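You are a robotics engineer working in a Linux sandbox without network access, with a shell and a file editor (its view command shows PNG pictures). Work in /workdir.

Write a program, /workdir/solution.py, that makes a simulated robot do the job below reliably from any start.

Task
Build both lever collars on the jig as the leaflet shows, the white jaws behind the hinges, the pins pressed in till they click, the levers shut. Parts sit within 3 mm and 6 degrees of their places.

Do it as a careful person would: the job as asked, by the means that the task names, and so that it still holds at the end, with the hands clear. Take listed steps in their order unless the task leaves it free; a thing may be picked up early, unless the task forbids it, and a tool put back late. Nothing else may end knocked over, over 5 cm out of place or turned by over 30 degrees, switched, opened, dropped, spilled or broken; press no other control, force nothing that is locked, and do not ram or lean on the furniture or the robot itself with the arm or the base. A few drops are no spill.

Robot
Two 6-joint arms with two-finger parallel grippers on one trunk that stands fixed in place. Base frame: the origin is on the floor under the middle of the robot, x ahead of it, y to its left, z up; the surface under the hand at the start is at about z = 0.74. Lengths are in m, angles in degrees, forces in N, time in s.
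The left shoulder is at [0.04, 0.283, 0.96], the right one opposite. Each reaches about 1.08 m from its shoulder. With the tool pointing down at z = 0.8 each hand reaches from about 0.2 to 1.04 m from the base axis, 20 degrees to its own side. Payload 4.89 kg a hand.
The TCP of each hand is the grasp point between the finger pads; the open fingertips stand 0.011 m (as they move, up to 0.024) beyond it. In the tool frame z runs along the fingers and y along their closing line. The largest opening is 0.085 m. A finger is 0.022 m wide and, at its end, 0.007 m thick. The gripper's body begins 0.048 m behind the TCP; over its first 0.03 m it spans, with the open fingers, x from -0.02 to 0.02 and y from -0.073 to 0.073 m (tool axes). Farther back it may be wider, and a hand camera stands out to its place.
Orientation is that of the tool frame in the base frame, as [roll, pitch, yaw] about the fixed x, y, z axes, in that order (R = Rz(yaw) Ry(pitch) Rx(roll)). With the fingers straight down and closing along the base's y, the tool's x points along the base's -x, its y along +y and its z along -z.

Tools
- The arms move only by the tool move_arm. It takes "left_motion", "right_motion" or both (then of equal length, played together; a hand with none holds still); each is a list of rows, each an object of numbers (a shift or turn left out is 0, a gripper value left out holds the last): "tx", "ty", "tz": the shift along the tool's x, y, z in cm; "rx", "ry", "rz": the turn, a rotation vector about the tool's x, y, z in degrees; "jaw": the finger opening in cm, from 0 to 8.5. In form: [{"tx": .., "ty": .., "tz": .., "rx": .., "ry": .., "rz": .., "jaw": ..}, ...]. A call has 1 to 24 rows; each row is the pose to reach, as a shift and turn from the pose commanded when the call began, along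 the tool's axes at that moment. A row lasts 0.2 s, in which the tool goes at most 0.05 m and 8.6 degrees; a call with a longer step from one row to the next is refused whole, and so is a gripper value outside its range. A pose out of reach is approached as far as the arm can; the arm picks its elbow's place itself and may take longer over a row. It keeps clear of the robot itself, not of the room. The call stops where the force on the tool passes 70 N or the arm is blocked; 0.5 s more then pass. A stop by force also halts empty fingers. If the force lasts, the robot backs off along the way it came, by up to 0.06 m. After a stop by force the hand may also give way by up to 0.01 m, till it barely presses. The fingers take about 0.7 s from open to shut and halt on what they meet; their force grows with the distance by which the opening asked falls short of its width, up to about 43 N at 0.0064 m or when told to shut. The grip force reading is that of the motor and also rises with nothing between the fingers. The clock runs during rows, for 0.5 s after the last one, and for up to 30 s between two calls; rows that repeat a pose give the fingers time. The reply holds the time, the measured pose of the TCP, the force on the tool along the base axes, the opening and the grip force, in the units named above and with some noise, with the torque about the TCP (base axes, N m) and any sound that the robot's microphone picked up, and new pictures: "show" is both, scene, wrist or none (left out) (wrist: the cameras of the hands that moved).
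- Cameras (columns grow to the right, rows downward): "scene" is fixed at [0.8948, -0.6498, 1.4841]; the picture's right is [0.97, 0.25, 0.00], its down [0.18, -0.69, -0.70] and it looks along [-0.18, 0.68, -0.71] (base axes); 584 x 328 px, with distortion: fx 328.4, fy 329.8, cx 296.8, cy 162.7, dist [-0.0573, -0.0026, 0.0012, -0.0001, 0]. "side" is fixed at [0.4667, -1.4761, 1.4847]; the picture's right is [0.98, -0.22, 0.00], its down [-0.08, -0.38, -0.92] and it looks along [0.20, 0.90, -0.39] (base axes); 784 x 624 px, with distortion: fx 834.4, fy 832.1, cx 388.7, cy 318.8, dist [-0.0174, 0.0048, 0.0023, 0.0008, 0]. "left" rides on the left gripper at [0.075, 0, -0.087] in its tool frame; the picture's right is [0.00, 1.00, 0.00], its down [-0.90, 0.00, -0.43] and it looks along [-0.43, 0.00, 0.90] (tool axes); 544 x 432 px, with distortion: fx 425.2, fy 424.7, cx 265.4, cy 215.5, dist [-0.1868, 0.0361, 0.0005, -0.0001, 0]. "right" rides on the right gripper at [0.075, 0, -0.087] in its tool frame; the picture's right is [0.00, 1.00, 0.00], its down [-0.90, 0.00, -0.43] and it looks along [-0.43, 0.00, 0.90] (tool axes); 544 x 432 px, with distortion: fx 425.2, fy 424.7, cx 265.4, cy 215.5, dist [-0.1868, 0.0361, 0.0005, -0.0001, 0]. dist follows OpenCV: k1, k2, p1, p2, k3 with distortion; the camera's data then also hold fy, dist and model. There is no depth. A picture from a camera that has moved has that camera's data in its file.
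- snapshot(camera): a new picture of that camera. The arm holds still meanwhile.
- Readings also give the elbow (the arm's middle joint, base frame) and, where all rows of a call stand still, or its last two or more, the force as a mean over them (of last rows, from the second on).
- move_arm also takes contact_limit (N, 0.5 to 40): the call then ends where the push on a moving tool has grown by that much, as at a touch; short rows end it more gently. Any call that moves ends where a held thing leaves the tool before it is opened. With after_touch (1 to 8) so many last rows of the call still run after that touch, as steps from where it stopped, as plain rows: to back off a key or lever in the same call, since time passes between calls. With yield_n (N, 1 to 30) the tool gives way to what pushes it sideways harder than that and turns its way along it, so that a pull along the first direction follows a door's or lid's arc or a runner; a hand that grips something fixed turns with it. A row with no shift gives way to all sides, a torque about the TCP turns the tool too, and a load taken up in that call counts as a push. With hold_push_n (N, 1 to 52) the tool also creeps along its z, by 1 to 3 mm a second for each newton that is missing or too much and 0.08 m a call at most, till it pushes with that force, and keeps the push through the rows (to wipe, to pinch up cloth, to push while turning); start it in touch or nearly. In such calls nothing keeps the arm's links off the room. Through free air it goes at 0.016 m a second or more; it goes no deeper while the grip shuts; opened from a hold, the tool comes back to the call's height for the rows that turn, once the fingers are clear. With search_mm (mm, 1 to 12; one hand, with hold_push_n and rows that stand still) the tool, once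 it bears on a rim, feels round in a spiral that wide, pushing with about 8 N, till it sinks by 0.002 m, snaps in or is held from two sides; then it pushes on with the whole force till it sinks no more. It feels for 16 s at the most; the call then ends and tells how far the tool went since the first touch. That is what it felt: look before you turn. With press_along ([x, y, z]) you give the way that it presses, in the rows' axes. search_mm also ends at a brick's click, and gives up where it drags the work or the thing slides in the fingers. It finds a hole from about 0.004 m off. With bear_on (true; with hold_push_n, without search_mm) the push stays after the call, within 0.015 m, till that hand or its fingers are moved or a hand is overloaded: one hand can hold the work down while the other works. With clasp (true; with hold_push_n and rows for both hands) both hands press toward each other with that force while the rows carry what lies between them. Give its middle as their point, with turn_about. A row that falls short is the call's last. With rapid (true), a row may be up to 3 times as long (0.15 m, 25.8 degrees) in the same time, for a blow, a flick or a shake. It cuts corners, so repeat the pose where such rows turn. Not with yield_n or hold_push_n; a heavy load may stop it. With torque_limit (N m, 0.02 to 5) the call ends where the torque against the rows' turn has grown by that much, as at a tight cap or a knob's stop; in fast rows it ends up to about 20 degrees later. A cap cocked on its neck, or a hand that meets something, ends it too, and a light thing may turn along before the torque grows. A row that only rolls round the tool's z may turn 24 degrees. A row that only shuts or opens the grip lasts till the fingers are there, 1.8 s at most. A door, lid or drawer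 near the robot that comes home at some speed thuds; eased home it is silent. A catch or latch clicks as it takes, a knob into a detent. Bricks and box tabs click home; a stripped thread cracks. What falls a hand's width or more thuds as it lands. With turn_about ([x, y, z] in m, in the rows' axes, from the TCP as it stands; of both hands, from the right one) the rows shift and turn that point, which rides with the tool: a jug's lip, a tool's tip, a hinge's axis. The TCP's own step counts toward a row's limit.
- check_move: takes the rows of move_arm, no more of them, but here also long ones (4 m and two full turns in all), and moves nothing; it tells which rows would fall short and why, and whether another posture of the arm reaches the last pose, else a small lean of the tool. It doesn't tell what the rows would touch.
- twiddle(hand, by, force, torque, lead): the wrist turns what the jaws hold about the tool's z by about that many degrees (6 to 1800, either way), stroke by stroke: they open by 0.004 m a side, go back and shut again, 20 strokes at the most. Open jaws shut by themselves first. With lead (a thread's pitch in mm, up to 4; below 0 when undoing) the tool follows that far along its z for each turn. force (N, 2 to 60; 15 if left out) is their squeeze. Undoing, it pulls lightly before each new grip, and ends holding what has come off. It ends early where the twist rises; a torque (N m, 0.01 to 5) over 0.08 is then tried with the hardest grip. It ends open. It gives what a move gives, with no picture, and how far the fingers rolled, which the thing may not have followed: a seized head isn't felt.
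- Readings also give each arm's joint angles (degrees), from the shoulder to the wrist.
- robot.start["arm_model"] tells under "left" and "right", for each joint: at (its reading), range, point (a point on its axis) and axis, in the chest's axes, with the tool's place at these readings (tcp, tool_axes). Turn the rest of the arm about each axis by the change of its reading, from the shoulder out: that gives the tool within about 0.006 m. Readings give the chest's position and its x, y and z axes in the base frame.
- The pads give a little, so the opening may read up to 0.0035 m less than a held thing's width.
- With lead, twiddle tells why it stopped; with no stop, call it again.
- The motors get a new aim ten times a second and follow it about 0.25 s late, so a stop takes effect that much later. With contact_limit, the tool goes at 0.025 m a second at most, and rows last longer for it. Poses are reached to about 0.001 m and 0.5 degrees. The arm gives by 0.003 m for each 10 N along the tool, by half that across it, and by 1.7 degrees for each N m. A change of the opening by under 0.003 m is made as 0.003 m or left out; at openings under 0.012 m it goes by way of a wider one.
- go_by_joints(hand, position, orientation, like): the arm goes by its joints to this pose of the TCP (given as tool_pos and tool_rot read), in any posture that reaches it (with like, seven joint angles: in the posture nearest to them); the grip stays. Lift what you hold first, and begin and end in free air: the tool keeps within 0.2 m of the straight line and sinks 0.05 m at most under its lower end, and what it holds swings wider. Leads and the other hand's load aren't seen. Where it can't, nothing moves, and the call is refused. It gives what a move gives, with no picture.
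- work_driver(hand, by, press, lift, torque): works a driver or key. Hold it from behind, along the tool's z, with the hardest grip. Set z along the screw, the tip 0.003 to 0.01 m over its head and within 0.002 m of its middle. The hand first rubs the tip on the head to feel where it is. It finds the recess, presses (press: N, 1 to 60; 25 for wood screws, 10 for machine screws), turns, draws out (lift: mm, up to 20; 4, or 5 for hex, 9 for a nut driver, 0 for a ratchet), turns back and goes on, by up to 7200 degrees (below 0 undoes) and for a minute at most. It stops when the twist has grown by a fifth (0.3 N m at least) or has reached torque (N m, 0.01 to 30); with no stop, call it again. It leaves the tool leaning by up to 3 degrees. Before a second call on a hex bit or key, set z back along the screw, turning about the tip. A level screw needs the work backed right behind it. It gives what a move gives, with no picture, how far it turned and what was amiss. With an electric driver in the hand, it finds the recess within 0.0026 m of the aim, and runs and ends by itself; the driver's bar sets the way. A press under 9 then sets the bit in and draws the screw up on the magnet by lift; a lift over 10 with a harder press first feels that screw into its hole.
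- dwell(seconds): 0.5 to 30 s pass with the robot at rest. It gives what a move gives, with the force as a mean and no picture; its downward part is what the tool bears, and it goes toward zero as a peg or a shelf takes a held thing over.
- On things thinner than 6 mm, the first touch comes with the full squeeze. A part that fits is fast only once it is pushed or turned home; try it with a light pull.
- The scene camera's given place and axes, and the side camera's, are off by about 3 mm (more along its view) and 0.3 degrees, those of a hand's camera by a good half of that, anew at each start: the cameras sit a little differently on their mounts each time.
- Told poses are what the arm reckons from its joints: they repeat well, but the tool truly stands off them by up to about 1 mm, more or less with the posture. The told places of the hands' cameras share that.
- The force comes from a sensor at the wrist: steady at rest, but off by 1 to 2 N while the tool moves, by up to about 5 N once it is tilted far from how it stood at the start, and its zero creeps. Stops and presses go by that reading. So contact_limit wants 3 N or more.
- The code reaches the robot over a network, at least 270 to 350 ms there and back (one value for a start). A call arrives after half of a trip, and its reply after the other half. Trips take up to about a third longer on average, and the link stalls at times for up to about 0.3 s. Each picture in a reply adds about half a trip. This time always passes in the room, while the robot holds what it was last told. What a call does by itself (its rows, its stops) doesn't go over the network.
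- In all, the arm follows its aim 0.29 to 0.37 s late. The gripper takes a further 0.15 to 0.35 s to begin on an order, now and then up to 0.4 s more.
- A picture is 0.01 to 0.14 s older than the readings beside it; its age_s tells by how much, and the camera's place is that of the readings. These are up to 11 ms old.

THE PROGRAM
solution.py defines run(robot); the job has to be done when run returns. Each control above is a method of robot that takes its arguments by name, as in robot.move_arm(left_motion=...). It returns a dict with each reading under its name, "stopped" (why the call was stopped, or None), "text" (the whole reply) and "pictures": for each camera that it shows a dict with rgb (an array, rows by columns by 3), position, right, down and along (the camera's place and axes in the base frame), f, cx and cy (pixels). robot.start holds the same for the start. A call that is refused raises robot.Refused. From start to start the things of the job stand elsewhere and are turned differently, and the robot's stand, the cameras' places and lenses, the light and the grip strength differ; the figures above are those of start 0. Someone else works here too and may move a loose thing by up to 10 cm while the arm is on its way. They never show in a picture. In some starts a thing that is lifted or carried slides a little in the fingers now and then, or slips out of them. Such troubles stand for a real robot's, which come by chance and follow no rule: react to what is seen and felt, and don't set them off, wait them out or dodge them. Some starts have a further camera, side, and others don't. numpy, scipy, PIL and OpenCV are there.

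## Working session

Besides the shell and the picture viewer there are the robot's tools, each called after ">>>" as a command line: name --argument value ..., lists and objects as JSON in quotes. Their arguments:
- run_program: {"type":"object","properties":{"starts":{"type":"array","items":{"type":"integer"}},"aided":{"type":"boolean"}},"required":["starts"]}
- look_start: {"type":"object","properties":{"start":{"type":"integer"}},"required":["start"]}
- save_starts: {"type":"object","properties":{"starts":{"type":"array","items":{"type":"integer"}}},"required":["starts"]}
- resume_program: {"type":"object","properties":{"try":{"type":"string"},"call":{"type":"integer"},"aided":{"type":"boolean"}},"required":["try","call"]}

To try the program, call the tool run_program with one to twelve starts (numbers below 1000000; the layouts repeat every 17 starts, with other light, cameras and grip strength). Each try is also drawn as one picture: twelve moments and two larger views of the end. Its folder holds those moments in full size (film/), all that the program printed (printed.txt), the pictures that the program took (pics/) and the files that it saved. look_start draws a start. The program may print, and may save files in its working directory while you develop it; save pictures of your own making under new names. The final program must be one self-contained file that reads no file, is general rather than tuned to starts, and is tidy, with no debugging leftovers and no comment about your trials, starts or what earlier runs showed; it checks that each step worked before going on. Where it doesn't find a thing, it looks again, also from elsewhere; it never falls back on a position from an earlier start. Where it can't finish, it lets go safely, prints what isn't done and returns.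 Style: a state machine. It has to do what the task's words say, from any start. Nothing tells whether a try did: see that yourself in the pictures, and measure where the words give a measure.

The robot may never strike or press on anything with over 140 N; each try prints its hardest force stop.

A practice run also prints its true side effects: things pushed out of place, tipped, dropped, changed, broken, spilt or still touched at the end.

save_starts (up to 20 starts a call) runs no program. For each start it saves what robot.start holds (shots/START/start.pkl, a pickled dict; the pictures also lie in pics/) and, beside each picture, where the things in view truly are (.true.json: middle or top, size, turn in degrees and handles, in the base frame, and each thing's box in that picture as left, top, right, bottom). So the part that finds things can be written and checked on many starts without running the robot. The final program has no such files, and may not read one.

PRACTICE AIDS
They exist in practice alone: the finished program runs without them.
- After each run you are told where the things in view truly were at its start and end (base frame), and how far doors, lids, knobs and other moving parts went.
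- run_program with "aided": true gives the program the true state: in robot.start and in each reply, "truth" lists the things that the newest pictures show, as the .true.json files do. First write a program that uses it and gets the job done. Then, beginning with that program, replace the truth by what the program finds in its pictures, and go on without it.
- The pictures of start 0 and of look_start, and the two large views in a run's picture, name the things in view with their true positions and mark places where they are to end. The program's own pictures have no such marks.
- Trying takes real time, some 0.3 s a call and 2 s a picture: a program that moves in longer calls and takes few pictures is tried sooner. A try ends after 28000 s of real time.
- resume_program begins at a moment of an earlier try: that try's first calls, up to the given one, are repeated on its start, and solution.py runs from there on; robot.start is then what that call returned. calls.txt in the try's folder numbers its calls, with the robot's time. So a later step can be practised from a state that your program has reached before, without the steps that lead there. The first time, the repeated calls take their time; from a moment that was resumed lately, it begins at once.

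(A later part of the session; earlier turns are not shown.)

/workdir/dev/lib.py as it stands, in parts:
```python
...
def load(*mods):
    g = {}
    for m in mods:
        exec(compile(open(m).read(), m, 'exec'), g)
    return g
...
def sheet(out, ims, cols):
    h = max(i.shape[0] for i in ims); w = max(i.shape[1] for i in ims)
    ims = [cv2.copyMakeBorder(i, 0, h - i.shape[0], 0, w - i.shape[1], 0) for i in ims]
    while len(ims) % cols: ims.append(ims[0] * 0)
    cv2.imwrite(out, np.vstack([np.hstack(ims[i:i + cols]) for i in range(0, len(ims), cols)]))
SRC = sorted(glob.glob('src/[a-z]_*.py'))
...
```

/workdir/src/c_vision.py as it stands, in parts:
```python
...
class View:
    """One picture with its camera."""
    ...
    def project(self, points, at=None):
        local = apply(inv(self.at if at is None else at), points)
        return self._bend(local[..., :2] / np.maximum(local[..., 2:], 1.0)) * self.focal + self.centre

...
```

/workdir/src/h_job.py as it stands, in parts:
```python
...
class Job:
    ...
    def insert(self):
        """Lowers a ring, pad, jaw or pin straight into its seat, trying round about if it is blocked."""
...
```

```bash
cd /workdir && cat dev/debug.py dev/tail.py dev/lib.py dev/t2.py dev/pk.py dev/mont.py; cat dev/e4.py; ls runs runs/008* | head -50
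```

```text
# ---- development wrapper (not part of the final program) ----
import pickle as _pickle, json as _json
np.set_printoptions(precision=2, suppress=True, linewidth=200)
_LOG = open("log.txt", "w")
_N = [0]
def log(*a):
    print(f"[{_N[0]}]", *a, file=_LOG, flush=True)
_call0 = Link.call
def _call(self, control, **arguments):
    reply = _call0(self, control, **arguments)
    _N[0] += 1
    R = self.readings
    extra = [l for l in reply["text"].split("\n") if not l.startswith(("left", "right", "chest", "time", "stopped in"))]
    s = ""
    for h in ("left", "right"):
        if h + "_motion" in arguments or (control == "dwell"):
            s += f" {h[0]} p{np.array(R[h + '_tool_pos']) * 1000} r{R[h + '_tool_rot']} F{R[h + '_ft_force']} w{R[h + '_grip_width'] * 1000:.1f} g{R[h + '_gripper_force']}"
    with open("trace.txt", "a") as f:
        print(f"[{_N[0]}] t{R['time']} {control}{s}", {k: v for k, v in arguments.items() if not k.endswith("_motion")} or "", "STOP " + reply["stopped"][:90] if reply["stopped"] else "", extra or "", file=f)
    if reply.get("pictures"):
        _pickle.dump((reply["pictures"], {k: v for k, v in R.items() if k not in ("pictures",)}), open(f"c{_N[0]:03d}.pk", "wb"))
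    return reply
Link.call = _call
def truth(link, name):
    return [t for t in link.readings.get("truth", []) if t["name"] == name]

_run0 = run
def run(robot):
    import traceback, time
    t0 = time.process_time()
    try:
        _run0(robot)
    except Exception:
        log('CRASH', traceback.format_exc()); print('crash logged')
    log('cpu', round(time.process_time() - t0, 1))
import pickle, glob, sys, json, time
import cv2, numpy as np
def load(*mods):
    g = {}
    for m in mods:
        exec(compile(open(m).read(), m, 'exec'), g)
    return g
def draw(fit, k, sc=2, crop=True, gamma=0.7, pad=25):
    view = fit.scenes(fit.v)[k][0]
    im = cv2.resize((255 * (view.rgb[..., ::-1] / 255) ** gamma).astype('u1'), None, fx=sc, fy=sc, interpolation=cv2.INTER_CUBIC)
    i = 0; allp = []
    S = fit.scenes(fit.v)
    for kk, n, e in fit.edges:
        a = fit.agree[i:i + len(e.pixels)]; i += len(e.pixels)
        if kk != k or not len(a): continue
        uv = view.project(e.points(S[k][2][n]), S[k][1]); allp.append(uv)
        for p, q, t in zip(uv, a, e.trust):
            c = (0, 255, 0) if q > 0.4 else (0, 0, 255) if t > 0.4 else (255, 128, 0)
            cv2.circle(im, tuple(np.round(((p + .5) * sc - .5) * 16).astype(int)), 14, c, -1, cv2.LINE_AA, 4)
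    if crop and allp:
        p = np.concatenate(allp); a = np.maximum(p.min(0) - pad, 0).astype(int) * sc; b = (p.max(0) + pad).astype(int) * sc
        im = im[a[1]:b[1], a[0]:b[0]]
    return im
def sheet(out, ims, cols):
    h = max(i.shape[0] for i in ims); w = max(i.shape[1] for i in ims)
    ims = [cv2.copyMakeBorder(i, 0, h - i.shape[0], 0, w - i.shape[1], 0) for i in ims]
    while len(ims) % cols: ims.append(ims[0] * 0)
    cv2.imwrite(out, np.vstack([np.hstack(ims[i:i + cols]) for i in range(0, len(ims), cols)]))
SRC = sorted(glob.glob('src/[a-z]_*.py'))
def tags(run):
    out = []
    for l in open(f'{run}/log.txt'):
        w = l.split()
        if len(w) > 2 and w[0].startswith('['):
            out.append((int(w[0][1:-1]), w[1], w[2], w[3:]))
    return out
def getview(g, run, n, name=None, mount=None):
    pics, R = pickle.load(open(f'{run}/c{n:03d}.pk', 'rb'))
    name = name or list(pics)[0]
    class Rb: start = R
    h = g['Hand'](g['Link'](Rb), name)
    if mount is not None: h.mount = mount
    v = h.view(pics[name]); v.truth = R.get('truth', []); v.n = n
    return v
RUNS = ['runs/011_start7'] + sorted(glob.glob('runs/012_*'))
def alltruth(run):
    out = {}
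    for f in sorted(glob.glob(f'{run}/c*.pk')):
        for t in pickle.load(open(f, 'rb'))[1].get('truth', []):
            if 'size' in t: out[(t['name'], tuple(np.round(t['centre'], 2)))] = t
    return list(out.values())
def jigxy(run):
    return np.array([t for t in alltruth(run) if t['name'] == 'collar jig'][0]['centre'][:2]) * 1000
import sys; sys.path.insert(0,'dev')
from lib import *
g = load(*SRC[:6]); globals().update(g)
np.set_printoptions(precision=1, suppress=True, linewidth=200)
def calibrate(views, J0):
    def scenes(x):
        J = J0 @ nudge(np.r_[x[6:9], 0, 0, x[9]])
        S = [(v, v.at @ nudge(x[:6]), [Thing(JIG.shape, J)], v.hiding) for v in views]
        return S + [(v, v.at @ nudge(x[:6]), [Thing(f, v.tool)], [b]) for v, f, b in F]
    w = np.mean([v.opening for v in views])
    h, t = w / 2, fingertip(w)
    B = box_shape(FINGER, [np.sort(np.array(b) * (1, s, 1), 0) for b in [((-11, h + 7, t - 40), (13, h + 20, t - 11)), ((-20, h - 3, t - 60), (20, h + 31, t - 36))] for s in (1, -1)])
    F = [(v, finger_shape(w), Thing(B, v.tool)) for v in views]
    return Fit(scenes, [1.8, 1.8, 3, .2, .2, .2, 3, 3, .5, 1], reaches=(10, 6, 3, 2))
def prepared(run):
    T = tags(run); J0 = shift(*jigxy(run), 766); V = {}
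    for hand in ('left', 'right'):
        f = calibrate([getview(g, run, n) for n, t, h, _ in T if t == 'jig' and h == hand], J0)
        if __name__ == '__main__': print(run, hand, np.round(f.v * 10), round(f.score, 2))
        for n, t, h, _ in T:
            if h == hand and t in ('survey', 'pins', 'jig'): V.setdefault((t, h), []).append(getview(g, run, n, mount=f.v[:6]))
    return World(J0), V
def report(s, name, TR):
    m = apply(s.at, s.kind.middle)
    t = min([t for t in TR if t['name'] == name], key=lambda t: np.linalg.norm(np.array(t['centre']) * 1000 - m))
    print(f'   {s.kind.name} belief {s.belief:.2f} e {s.edges:.2f} c {s.colour:.2f} views {len(s.views)} off', m - np.array(t['centre']) * 1000, 'tilt', round(angle_between(s.at[:3, 2], Z)), t['tilt'], 'yaw', round(heading(s.at[:3, 0])), t['yaw'])
if __name__ == '__main__':
  ims = []
  for run in RUNS[int(sys.argv[1]):int(sys.argv[2])]:
    W, V = prepared(run); TR = alltruth(run)
    for kind, name in ((RING, 'collar ring'), (LEVER, 'cam lever')):
        for k in range(3):
            t = time.time(); s = search(W, kind, V['survey', 'left'], W.jig.at[:3, 3] + (30, 300, 0), 300)
            if s is None: print('   none', round(time.time() - t, 1)); break
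            print(round(time.time() - t, 1), end=''); report(s, name, TR)
            if s.belief > 0.4: W.parts.append(Part(kind, s.at))
# pk.py out cols scale run:call[:crop]...   montage of pictures saved at calls; run like 012_start21
import sys,pickle,cv2,numpy as np,os,glob
sys.path.insert(0,'dev'); from lib import sheet
ims=[]
for a in sys.argv[4:]:
    r,ns,*c=a.split(':')
    D=glob.glob(f'runs/{r}')[0] if '_' in r else glob.glob(f'runs/{int(r):03d}_*')[0]
    for n in ns.split(','):
      for cam,p in pickle.load(open(f'{D}/c{int(n):03d}.pk','rb'))[0].items():
        im=(255*(p['rgb'][...,::-1]/255.)**float(os.environ.get('G',.7))).astype('u1')
        if c: x0,y0,x1,y1=map(int,c[0].split(',')); im=im[y0:y1,x0:x1]
        s=float(sys.argv[3]); im=cv2.resize(im,None,fx=s,fy=s,interpolation=cv2.INTER_CUBIC if s>1 else cv2.INTER_AREA)
        cv2.putText(im,f'{D[5:]} {n} {cam[0]}',(5,14),0,.45,(0,255,255),1,cv2.LINE_AA); ims.append(im)
sheet(sys.argv[1],ims,int(sys.argv[2]))
import sys,cv2,numpy as np,pickle
# usage: mont.py out cols scale files...   (file may end with :x0,y0,x1,y1)
out,cols,sc=sys.argv[1],int(sys.argv[2]),float(sys.argv[3])
ims=[]
for f in sys.argv[4:]:
    crop=None
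    if ':' in f: f,c=f.split(':'); crop=list(map(int,c.split(',')))
    im=pickle.load(open(f,'rb'))[0]['rgb'][...,::-1].copy() if f.endswith('.pkl') else cv2.imread(f)
    im=(255*(im/255.)**float(__import__("os").environ.get("G",1))).astype("uint8")
    if crop: im=im[crop[1]:crop[3],crop[0]:crop[2]]
    im=cv2.resize(im,None,fx=sc,fy=sc,interpolation=cv2.INTER_CUBIC if sc>1 else cv2.INTER_AREA)
    cv2.putText(im,f.split('/')[-1][:-4],(5,18),0,0.55,(0,255,255),1,cv2.LINE_AA)
    ims.append(im)
h=max(i.shape[0] for i in ims);w=max(i.shape[1] for i in ims)
ims=[cv2.copyMakeBorder(i,0,h-i.shape[0],0,w-i.shape[1],0) for i in ims]
while len(ims)%cols: ims.append(ims[0]*0)
cv2.imwrite(out,np.vstack([np.hstack(ims[i:i+cols]) for i in range(0,len(ims),cols)]))
def run(robot):
    link = Link(robot); L, R = Hand(link, 'left'), Hand(link, 'right')
    def near(name, p): return min(truth(link, name), key=lambda t: np.linalg.norm(np.array(t['centre']) * 1000 - p))
    def tr(name, p):
        if not truth(link, name): return
        t = near(name, p); log('   truth', t['name'], np.array(t['centre']) * 1000 - J, t['yaw'], t['tilt'], t['foot_top_z'])
    def at(h, p, yaw=0, **kw):
        T = upright(p, yaw); ok = h.move(T, **kw)
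        if ok and not kw: h.settle(T, .35, 2)
        log(h.name, h.tool[:3, 3] - J, h.force, h.opening, ok); return ok
    J = np.array(near('collar jig', 0)['centre']) * (1000, 1000, 0)
    B = J + (8, 65, 766)
    at(R, J + (-120, -280, 950))
    P = J + (-22, 190, 784)
    at(L, P + (0, 0, 60)); at(L, P); log('ring w', L.grip(0))
    at(L, P + (0, 0, 40)); at(L, B + (0, 0, 60)); L.look(); tr('collar ring', B)
    at(L, B + (0, 0, 41)); at(L, B + (0, 0, 27), step=1, contact_limit=4); L.look(); tr('collar ring', B)
    L.grip(85); at(L, B + (0, 0, 90)); L.look(); tr('collar ring', B); tr('collar jig', B)
    obs = shift(*(B + (0, 0, 45))) @ turn(Z, -50) @ turn(Y, -35) @ DOWN @ shift(20, 0, -190)
    L.move(upright(J + (-60, 220, 950)), obs); log(L.tool)
    for (px, py), y0, y1, d in (((-48, -170), -90, 90, (-1, 0)), ((-48, -220), 90, 90, (1, 0)), ((-48, -270), -90, 0, (0, 1)), ((-48, -320), 90, 0, (0, -1))):
        P = J + (px, py, 795.5)
        R.move(upright(P + (0, 0, 50), y0), jaw=22); at(R, P, y0); log('pad w', R.grip(0))
        at(R, P + (0, 0, 65), y0, step=20)
        S = B + np.r_[np.array(d) * 28.5, 0]
        at(R, S + (0, 0, 95), y1, step=40); at(R, S + (0, 0, 36 + 43.5 + 3), y1); R.look(); L.look()
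        ok = at(R, S + (0, 0, 36 + 26), y1, step=1.5, contact_limit=4); L.look()
        if not ok:
            R.move(R.tool, rest=4, hold_push_n=6, search_mm=3); log(R.tool[:3, 3] - S, R.force, link.readings['text'][:300])
            at(R, R.tool[:3, 3] * (1, 1, 0) + (0, 0, 766 + 62), y1, step=1.5, contact_limit=4)
        R.grip(12); at(R, S + (0, 0, 110), y1, step=20); R.look(); tr('clamp jaw' if d == (-1, 0) else 'rubber pad', S)
    at(R, J + (-120, -280, 950))
    # lever
    lv0 = [t for t in [near('cam lever', J + (108, 180, 764)), near('cam lever', J + (108, 280, 764))] if abs(t['yaw']) == 180][0] if truth(link, 'cam lever') else None
    lev = shift(*(J + (108 - 15, (280 if J[0] > 800 else 180) + 25.2, 752))) @ turn(Z, 180)
    g = shift(-15.6, 32.3, 25 - 10 + 24.3) @ turn(Z, -42) @ DOWN
    T = lev @ g
    log(split(T)[1], L.roll(T))
    if abs(L.roll(T)) > 150: g = g @ turn(Z, 180); T = lev @ g
    L.move(shift(z=130) @ T, shift(z=80) @ T, jaw=25); L.look(); L.move(T); L.settle(T); log('lever w', L.grip(0))
    L.move(shift(z=50) @ T); L.look(); tr('cam lever', T[:3, 3])
    hinge = shift(*B) @ turn(Z, 180) @ shift(46.5, 0, 5.5)
    def lv(out, phi): return hinge @ shift(out, 0, 0) @ turn(Z, -phi) @ g
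    L.move(shift(z=50) @ lv(22, 30), shift(z=1) @ lv(22, 30)); L.settle(lv(22, 30)); L.look(); tr('cam lever', B)
    ok = L.move(lv(0, 30), step=1.5, contact_limit=4); log(ok, L.tool[:3, 3] - lv(0, 30)[:3, 3], L.force); L.settle(lv(0, 30)); L.look(); tr('cam lever', B)
    L.grip(12); L.move(shift(z=50) @ lv(0, 30), step=10); L.look(); tr('cam lever', B)
    L.move(upright(J + (-60, 220, 950)), obs, jaw=85)
    # pin
    P = J + (88, -270, 796 - 7.5 + 24.3)
    R.move(upright(P + (0, 0, 50), 0), jaw=30); at(R, P); log('pin w', R.grip(0))
    at(R, P + (0, 0, 80), step=20); H = hinge[:3, 3] * (1, 1, 0)
    at(R, H + (0, 0, 890), step=40); at(R, H + (0, 0, 802 + 60.8 + 3)); R.look(); L.look()
    ok = at(R, H + (0, 0, 802 + 25), step=1.7, contact_limit=6); L.look(); tr('hinge pin', B); tr('cam lever', B)
    if R.tool[2, 3] > 802 + 45:
        R.move(R.tool, rest=4, hold_push_n=8, search_mm=3); log(R.tool[:3, 3] - H, R.force, link.readings['text'][:300])
        at(R, R.tool[:3, 3] * (1, 1, 0) + (0, 0, 802 + 25), step=1.7, contact_limit=6); L.look(); tr('hinge pin', B); tr('cam lever', B)
    R.grip(20); at(R, H + (0, 0, 870)); L.look(); tr('hinge pin', B); R.grip(0)
    at(R, H + (0, 0, 830), step=1.7, contact_limit=4)
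    for f in (10, 20, 35, 50):
        R.move(R.tool, rest=10, hold_push_n=f); log(R.tool[:3, 3] - H, R.force)
    at(R, H + (0, 0, 880)); L.look(); R.look(); tr('hinge pin', B); tr('cam lever', B); tr('collar ring', B); tr('collar jig', B)
    # shut the lever with the closed fingers
    def fin(phi): return hinge @ turn(Z, -phi) @ shift(-22 + 10.5 * .83, 42 + 8 + 10.5 * .56, 8 + 24.5) @ turn(Z, 34 - 90) @ DOWN
    R.move(shift(z=50) @ fin(45), fin(45)); log(R.force)
    for phi in (20, 10, 4, 2, 0, -2, -4, -6):
        ok = R.move(fin(phi), step=2, swing=2, contact_limit=4); L.look(); log(phi, ok, R.force); tr('cam lever', B); tr('collar jig', B)
        if not ok: break
    R.move(fin(15), shift(z=60) @ fin(15)); R.look(); tr('cam lever', B); tr('collar ring', B); tr('collar jig', B)
runs:
002_start2
003_start2
004_start9
005_start9
006_start9
007_start0
007_start5
007_start7
007_start9
008_start0
008_start3
009_start3
011_start7
012_start18
012_start21
012_start27
012_start28
012_start30
012_start31
012_start33

runs/008_start0:
c017.pk
c022.pk
c027.pk
c040.pk
c041.pk
c043.pk
c046.pk
c057.pk
c058.pk
c060.pk
c065.pk
c077.pk
c078.pk
c080.pk
c083.pk
c094.pk
c095.pk
c097.pk
c100.pk
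c106.pk
c114.pk
c120.pk
c123.pk
c126.pk
c139.pk
c140.pk
c142.pk
```

View /workdir/start0/pics/000_scene.png

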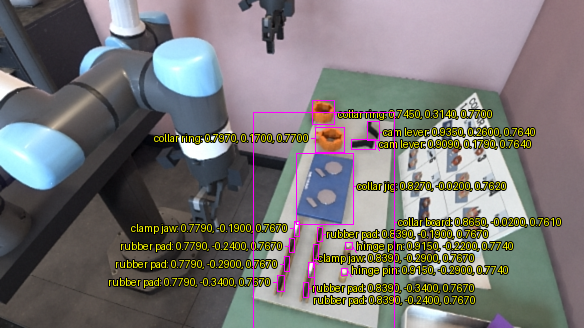

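```bash
cd /workdir && cat runs/008_start3/log.txt | cut -c1-200 | tail -70; ls runs/008_start3/*.pk | tr '\n' ' '
```

```text
[92] right [  9.2  36.6 875.3] [-0.4  0.4 -1. ] 12.1 True
[93]    truth rubber pad [  8.  37. 786.] -91.0 0 [0.771, 0.802]
[96] right [-119.2 -280.2  949.5] [-0.5  0.7  0. ] 12.1 True
[96] 138.0 150.29628150994688
[101] lever w 7.1000000000000005
[103]    truth cam lever [107. 180. 815.] 180.0 2 [0.801, 0.828]
[109]    truth cam lever [-60.  35. 784.] 150.0 1 [0.771, 0.797]
[110] True [0.04 0.27 0.1 ] [-0.3 -0.3 -0.3]
[115]    truth cam lever [-39.  36. 785.] 150.0 1 [0.772, 0.797]
[118]    truth cam lever [-38.  34. 783.] 150.0 5 [0.768, 0.798]
[123] right [  87.7 -270.3  813.8] [-0.2  0.5 -0.8] 29.9 True
[124] pin w 12.4
[125] right [  88.2 -269.5  892.7] [ 0.   0.1 -0.7] 12.4 True
[126] right [-39.8  64.1 889.5] [ 0.1 -0.2 -0.2] 12.4 True
[129] right [-38.5  65.8 865.5] [-0.3  0.1 -0.2] 12.4 True
[132] right [-38.7  65.2 857.5] [-0.2  0.4  1. ] 12.4 False
[133]    truth hinge pin [-39.  65. 818.] -107.0 1 [0.796, 0.84]
[133]    truth cam lever [-38.  34. 784.] 149.0 0 [0.771, 0.796]
[134] [  0.2  -2.  854.8] [1.9 2.2 6. ] time: 221.8
left_tool_pos: [0.705, 0.0916, 0.9553]
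left_tool_rot: [-179.6, 35.0, 130.1]
left_ft_force: [-1.3, -1.6, -0.8]
left_mean force: [-1.16, -1.56, -0.79]
left_wrist_torque: [0.16, -0.19, 0.2]
left_grip_width: 0.0852
left_gripper_force: 0.0
left_joint angles: [8.7, 25.5, 0.0, 101.7, 154.8, 67.
[135] right [-38.8  62.5 854.6] [0.2 0.6 0.7] 12.1 False
[136]    truth hinge pin [-39.  63. 818.] -100.0 2 [0.796, 0.84]
[136]    truth cam lever [-38.  32. 784.] 151.0 1 [0.771, 0.796]
[140] right [-38.8  65.1 869.7] [ 0.2  0.3 -0.3] 20.1 True
[141]    truth hinge pin [-33.  62. 817.] -107.0 20 [0.794, 0.84]
[143] right [-38.4  65.3 863.4] [0.2 0.5 0.4] 0.0 False
[144] [  0.4   0.5 863. ] [ 0.  -0.1  9.5]
[145] [  1.4   0.2 862.5] [-0.9 -0.8 20. ]
[146] [  3.    1.5 861.7] [-1.3 -0.6 35.5]
[147] [  5.8   1.3 860.9] [ 2.4 -1.6 50.4]
[150] right [-38.3  65.8 880.5] [-0.1  0.1 -1. ] 0.0 True
[152]    truth hinge pin [-33.  61. 817.] -107.0 22 [0.794, 0.84]
[152]    truth cam lever [-37.  31. 784.] 150.0 0 [0.771, 0.796]
[152]    truth collar ring [ -1.  65. 784.] -179.0 0 [0.766, 0.802]
[152]    truth collar jig [  0.   0. 762.] -90.0 0 [0.752, 0.771]
[153] [0.1 0.  0.2]
[155] 20 True [-0.2  0.4 -0.3]
[155]    truth cam lever [-32.  31. 784.] 159.0 1 [0.77, 0.797]
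[155]    truth collar jig [  0.   0. 762.] -90.0 0 [0.752, 0.771]
[157] 10 True [-0.7  0.  -0.1]
[157]    truth cam lever [-28.  34. 784.] 170.0 1 [0.771, 0.796]
[157]    truth collar jig [  0.   0. 762.] -90.0 0 [0.752, 0.771]
[159] 4 True [-0.1  0.3 -0.7]
[159]    truth cam lever [-24.  35. 784.] 178.0 1 [0.771, 0.797]
[159]    truth collar jig [  0.   0. 762.] -90.0 0 [0.752, 0.771]
[161] 2 True [ 0.1  0.  -0.2]
[161]    truth cam lever [-24.  36. 784.] -180.0 0 [0.771, 0.796]
[161]    truth collar jig [  0.   0. 762.] -90.0 0 [0.752, 0.771]
[163] 0 True [-0.2  0.3 -0.6]
[163]    truth cam lever [-23.  37. 784.] -177.0 1 [0.771, 0.797]
[163]    truth collar jig [  0.   0. 762.] -90.0 0 [0.752, 0.771]
[165] -2 True [-0.1 -0.1 -0.4]
[165]    truth cam lever [-23.  37. 784.] -176.0 0 [0.771, 0.796]
[165]    truth collar jig [  0.   0. 762.] -90.0 0 [0.752, 0.771]
[167] -4 True [-0.1  0.   0.3]
[167]    truth cam lever [-21.  38. 784.] -173.0 1 [0.771, 0.796]
[167]    truth collar jig [  0.   0. 762.] -90.0 0 [0.752, 0.771]
[169] -6 True [-0.7 -0.3 -0.1]
[169]    truth cam lever [-20.  39. 784.] -173.0 0 [0.771, 0.796]
[169]    truth collar jig [  0.   0. 762.] -90.0 0 [0.752, 0.771]
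[171]    truth cam lever [-20.  39. 784.] -173.0 0 [0.771, 0.796]
[171]    truth collar ring [  0.  65. 784.] -179.0 0 [0.766, 0.802]
[171]    truth collar jig [  0.   0. 762.] -90.0 0 [0.752, 0.771]
runs/008_start3/c014.pk runs/008_start3/c019.pk runs/008_start3/c022.pk runs/008_start3/c035.pk runs/008_start3/c036.pk runs/008_start3/c038.pk runs/008_start3/c043.pk runs/008_start3/c053.pk runs/008_start3/c054.pk runs/008_start3/c056.pk runs/008_start3/c059.pk runs/008_start3/c071.pk runs/008_start3/c072.pk runs/008_start3/c074.pk runs/008_start3/c077.pk runs/008_start3/c087.pk runs/008_start3/c088.pk runs/008_start3/c090.pk runs/008_start3/c093.pk runs/008_start3/c098.pk runs/008_start3/c103.pk runs/008_start3/c109.pk runs/008_start3/c115.pk runs/008_start3/c118.pk runs/008_start3/c130.pk runs/008_start3/c131.pk runs/008_start3/c133.pk runs/008_start3/c136.pk runs/008_start3/c141.pk runs/008_start3/c151.pk runs/008_start3/c152.pk runs/008_start3/c155.pk runs/008_start3/c157.pk runs/008_start3/c159.pk runs/008_start3/c161.pk runs/008_start3/c163.pk runs/008_start3/c165.pk runs/008_start3/c167.pk runs/008_start3/c169.pk runs/008_start3/c171.pk 
```

```bash
cd /workdir && python dev/pk.py v/m.png 3 0.9 008_start3:103,109,118,133,161,171 && grep -n "snap\|heard" runs/008_start0/trace.txt runs/009_start3/trace.txt | cut -c1-250 | head; cat runs/008_start0/log.txt | cut -c1-160 | tail -50
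```

```text
runs/008_start0/trace.txt:17:[17] t24.6 snapshot {'camera': 'left'}  ['taken']
runs/008_start0/trace.txt:22:[22] t32.2 snapshot {'camera': 'left'}  ['taken']
runs/008_start0/trace.txt:27:[27] t38.6 snapshot {'camera': 'left'}  ['taken']
runs/008_start0/trace.txt:40:[40] t64.6 snapshot {'camera': 'right'}  ['taken']
runs/008_start0/trace.txt:41:[41] t64.6 snapshot {'camera': 'left'}  ['taken']
runs/008_start0/trace.txt:43:[43] t69.7 snapshot {'camera': 'left'}  ['taken']
runs/008_start0/trace.txt:46:[46] t73.5 snapshot {'camera': 'right'}  ['taken']
runs/008_start0/trace.txt:57:[57] t90.4 snapshot {'camera': 'right'}  ['taken']
runs/008_start0/trace.txt:58:[58] t90.4 snapshot {'camera': 'left'}  ['taken']
runs/008_start0/trace.txt:60:[60] t94.0 snapshot {'camera': 'left'}  ['taken']
left_tool_rot: [-179.8, 34.5, 130.3]
left_ft_force: [1.1, 0.4, 1.1]
left_mean force: [0.88, 0.3, 1.13]
left_wrist_torque: [-0.01, 0.15, -0.12]
left_grip_width: 0.0848
left_gripper_force: 0.1
left_joint angles: [3.8, 28.6, 0.0, 95.8, 149.7, 65.8, -4
[144] right [-38.5  65.6 842.1] [0.3 0.4 1. ] 12.5 False
[145]    truth hinge pin [-38.  65. 804.] -90.0 2 [0.782, 0.826]
[145]    truth cam lever [-38.  36. 784.] 150.0 0 [0.771, 0.796]
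[147] right [-38.2  65.1 870.1] [-0.8 -0.3 -0.5] 19.5 True
[148]    truth hinge pin [-38.  65. 804.] -90.0 1 [0.782, 0.826]
[151] right [-38.7  65.1 849.7] [-0.8 -0.1  1.3] 0.0 False
[152] [  0.2   0.3 849.4] [-0.5 -0.7  8.8]
[153] [  0.5   0.4 847.7] [-2.  -1.2 21.4]
[154] [  0.8   0.3 834.7] [-5.7 -3.9 34.6]
[155] [  1.    0.4 834.6] [-9.2 -5.9 50.1]
[158] right [-38.1  64.8 880.5] [-0.6 -0.3 -0.1] 0.0 True
[160]    truth hinge pin [-38.  65. 789.] -90.0 0 [0.767, 0.811]
[160]    truth cam lever [-38.  36. 784.] 150.0 0 [0.771, 0.796]
[160]    truth collar ring [  0.  65. 784.] 180.0 0 [0.766, 0.802]
[160]    truth collar jig [  0.   0. 762.] -90.0 0 [0.752, 0.771]
[161] [-0.1 -0.2  1.3]
[163] 20 True [-0.6 -0.1  0.3]
[163]    truth cam lever [-35.  37. 784.] 158.0 0 [0.771, 0.796]
[163]    truth collar jig [  0.   0. 762.] -90.0 0 [0.752, 0.771]
[165] 10 True [-0.9 -0.1  0.3]
[165]    truth cam lever [-30.  38. 784.] 167.0 0 [0.771, 0.796]
[165]    truth collar jig [  0.   0. 762.] -90.0 0 [0.752, 0.771]
[167] 4 True [-0.8 -0.5  0. ]
[167]    truth cam lever [-27.  39. 784.] 174.0 1 [0.771, 0.796]
[167]    truth collar jig [  0.   0. 762.] -90.0 0 [0.752, 0.771]
[169] 2 True [-0.9 -0.5  0.5]
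[169]    truth cam lever [-27.  39. 784.] 175.0 1 [0.771, 0.796]
[169]    truth collar jig [  0.   0. 762.] -90.0 0 [0.752, 0.771]
[171] 0 True [-0.5 -0.4  0.2]
[171]    truth cam lever [-25.  40. 784.] 177.0 0 [0.771, 0.796]
[171]    truth collar jig [  0.   0. 762.] -90.0 0 [0.752, 0.771]
[173] -2 True [-0.9 -0.1  1.2]
[173]    truth cam lever [-25.  40. 784.] 179.0 1 [0.771, 0.796]
[173]    truth collar jig [  0.   0. 762.] -90.0 0 [0.752, 0.771]
[175] -4 True [-0.4 -0.1  0.2]
[175]    truth cam lever [-24.  41. 784.] -179.0 1 [0.771, 0.796]
[175]    truth collar jig [  0.   0. 762.] -90.0 0 [0.752, 0.771]
[177] -6 True [-0.5 -0.5  0.4]
[177]    truth cam lever [-23.  42. 784.] -177.0 1 [0.771, 0.796]
[177]    truth collar jig [  0.   0. 762.] -90.0 0 [0.752, 0.771]
[179]    truth cam lever [-23.  41. 784.] -177.0 0 [0.771, 0.796]
[179]    truth collar ring [  0.  65. 784.] 180.0 0 [0.766, 0.802]
[179]    truth collar jig [  0.   0. 762.] -90.0 0 [0.752, 0.771]
```

View /workdir/v/m.png

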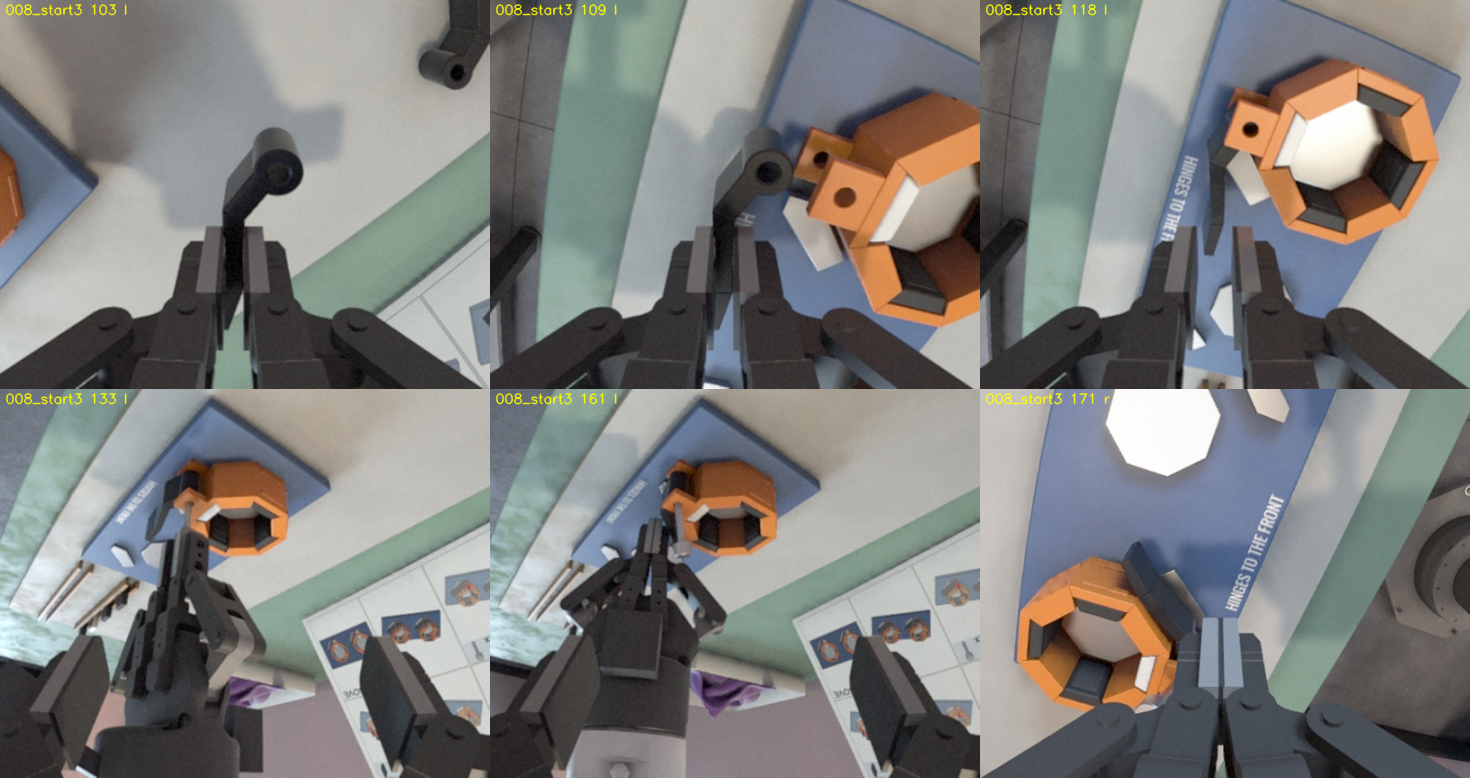

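```bash
cd /workdir && python - <<'E'
import sys; sys.path.insert(0,'dev')
from lib import *
g=load(*SRC[:6]); globals().update(g)
np.set_printoptions(precision=0,suppress=True)
ims=[]
for s in (0,2,3,8):
    R=pickle.load(open(f'shots/{s}/start.pkl','rb'))
    v=View(R['pictures']['scene'])
    tr=json.load(open(glob.glob(f'shots/{s}/pics/*scene.true.json')[0]))
    tr=tr if isinstance(tr,list) else tr.get('things',tr)
    b=[t for t in tr if t['name']=='collar board'][0]['centre']; b=np.array(b)*1000
    print(s,b,R['left_tool_pos'],R['right_tool_pos'],list(R['pictures']))
    im=v.rgb[...,::-1].astype('u1').copy()
    for dy in (500,560,620,680,740):
        for z,c in ((740,(0,0,255)),(0,(255,0,0))):
            p=v.project(np.linspace((b[0]-700,b[1]+dy,z),(b[0]+400,b[1]+dy,z),20))
            cv2.polylines(im,[p.astype(np.int32)],False,c,1)
    for x,y in ((520,420),(520,-420)):
        p=v.project(np.array([(x,y,740),(x,y,1020)])); cv2.polylines(im,[p.astype(np.int32)],False,(0,255,0),1)
    ims.append(cv2.resize(im,None,fx=1.3,fy=1.3))
sheet('v/m.png',ims,2)
E
```

```text
0 [865. -20. 761.] [0.6171, 0.2027, 1.0664] [0.6786, -0.3295, 1.0106] ['scene', 'right', 'left', 'side']
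2 [715. -70. 761.] [0.6011, 0.1598, 1.0509] [0.6557, -0.3511, 0.9994] ['scene', 'right', 'left', 'side']
3 [815. -70. 761.] [0.6473, 0.1794, 1.0108] [0.4892, -0.3374, 1.0218] ['scene', 'right', 'left', 'side']
8 [765. -70. 761.] [0.6489, 0.2192, 1.0864] [0.5707, -0.3227, 1.0505] ['scene', 'right', 'left', 'side']
```

View /workdir/v/m.png

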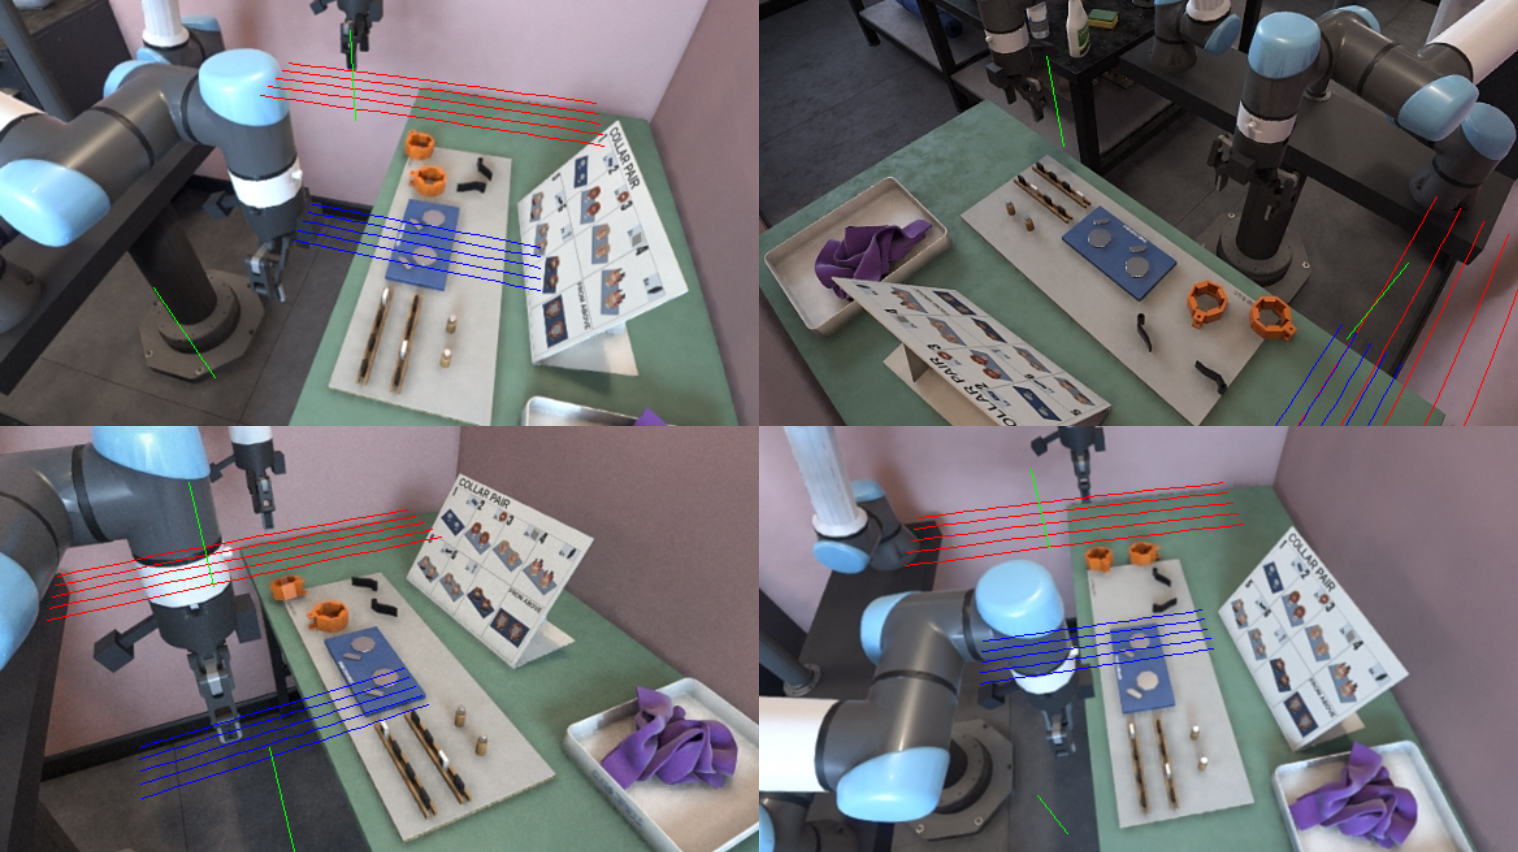

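```bash
cd /workdir && df -h . | tail -1; du -sh runs; ls runs/012_start21 | grep -v '\.pk' ; ls runs/012_start21/pics | head -8; ls runs/012_start21/pics | wc -l; ls runs/012_start21/*.pk | wc -l; head -5 runs/012_start21/calls.txt | cut -c1-300; grep -h "heard" runs/009_start3/trace.txt runs/008*/trace.txt | cut -c1-400 | head -5; grep -h "hold_push" runs/008_start0/trace.txt | cut -c1-400; grep -h STOP runs/009*/trace.txt | cut -c1-300 | head -5
python - <<'E'
import pickle,cv2,glob,numpy as np
f=sorted(glob.glob('/workdir/runs/012_start21/c*.pk'))[0]
p,R=pickle.load(open(f,'rb')); print(f,{k:list(v) for k,v in p.items()}); print(R['truth'][:2])
for q in sorted(glob.glob('/workdir/runs/012_start21/pics/*.png'))[:7]:
    im=cv2.imread(q)[...,::-1]; a=list(p.values())[0]['rgb']
    print(q, im.shape==a.shape and np.abs(im.astype(int)-a).max())
E
```

```text
/dev/vda        252G  2.1G   80G   3% /
585M	runs
calls.txt
film
film.png
log.txt
pics
printed.txt
solution.py
trace.txt
000_left.json
000_left.png
000_right.json
000_right.png
000_scene.json
000_scene.png
000_side.json
000_side.png
68
30
1 1.5 s move_arm
2 3.8 s move_arm
3 5.0 s move_arm
4 8.2 s move_arm
5 9.4 s move_arm
[154] t276.7 move_arm r p[789.3  45.3 834.7] r[-179.8, 0.5, -180.0] F[-5.7, -3.9, 34.6] w0.0 g33.2 {'hold_push_n': 35}  ['heard: snap']
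[61] t112.1 move_arm r p[856.5  38.4 844.8] r[-178.2, 0.0, -89.3] F[3.6, -1.0, 6.5] w6.8 g41.8 {'hold_push_n': 6, 'search_mm': 3}  ['the right tool went since the first touch: [-0.0016, -0.002, -0.0001]']
[143] t254.3 move_arm r p[788.5  45.6 842.1] r[-179.7, 0.0, 179.9] F[0.1, 0.1, 0.7] w12.5 g42.8 {'hold_push_n': 8, 'search_mm': 3} STOP stopped in row 5 (right hand): it sank and bears again, or is held from two sides; the com ['the right tool went since the first touch: [-0.0001, 0.0007, -0.0062]']
[152] t270.3 move_arm r p[788.7  45.3 849.4] r[-179.8, 0.3, 179.9] F[-0.5, -0.7, 8.8] w0.0 g32.6 {'hold_push_n': 10}  
[153] t273.5 move_arm r p[789.   45.4 847.7] r[-179.8, 0.4, 179.9] F[-2.0, -1.2, 21.4] w0.0 g32.8 {'hold_push_n': 20}  
[154] t276.7 move_arm r p[789.3  45.3 834.7] r[-179.8, 0.5, -180.0] F[-5.7, -3.9, 34.6] w0.0 g33.2 {'hold_push_n': 35}  ['heard: snap']
[155] t279.9 move_arm r p[789.5  45.4 834.6] r[-179.9, 0.7, 179.9] F[-9.2, -5.9, 50.1] w0.0 g33.2 {'hold_push_n': 50}  
/workdir/runs/012_start21/c003.pk {'left': ['position', 'right', 'down', 'along', 'f', 'cx', 'cy', 'fy', 'dist', 'model', 'age_s', 'rgb']}
[{'name': 'collar ring', 'centre': [0.691, 0.144, 0.77], 'size': [0.092, 0.075, 0.036], 'yaw': 123.0, 'tilt': 0, 'foot_top_z': [0.752, 0.788]}, {'name': 'clamp jaw', 'centre': [0.679, -0.24, 0.767], 'size': [0.007, 0.025, 0.031], 'yaw': 0.0, 'tilt': 0, 'foot_top_z': [0.752, 0.783]}]
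/workdir/runs/012_start21/pics/000_left.png 201
/workdir/runs/012_start21/pics/000_right.png 185
/workdir/runs/012_start21/pics/000_scene.png False
/workdir/runs/012_start21/pics/000_side.png False
/workdir/runs/012_start21/pics/003_left.png 0
/workdir/runs/012_start21/pics/006_left.png 230
/workdir/runs/012_start21/pics/009_left.png 220
```

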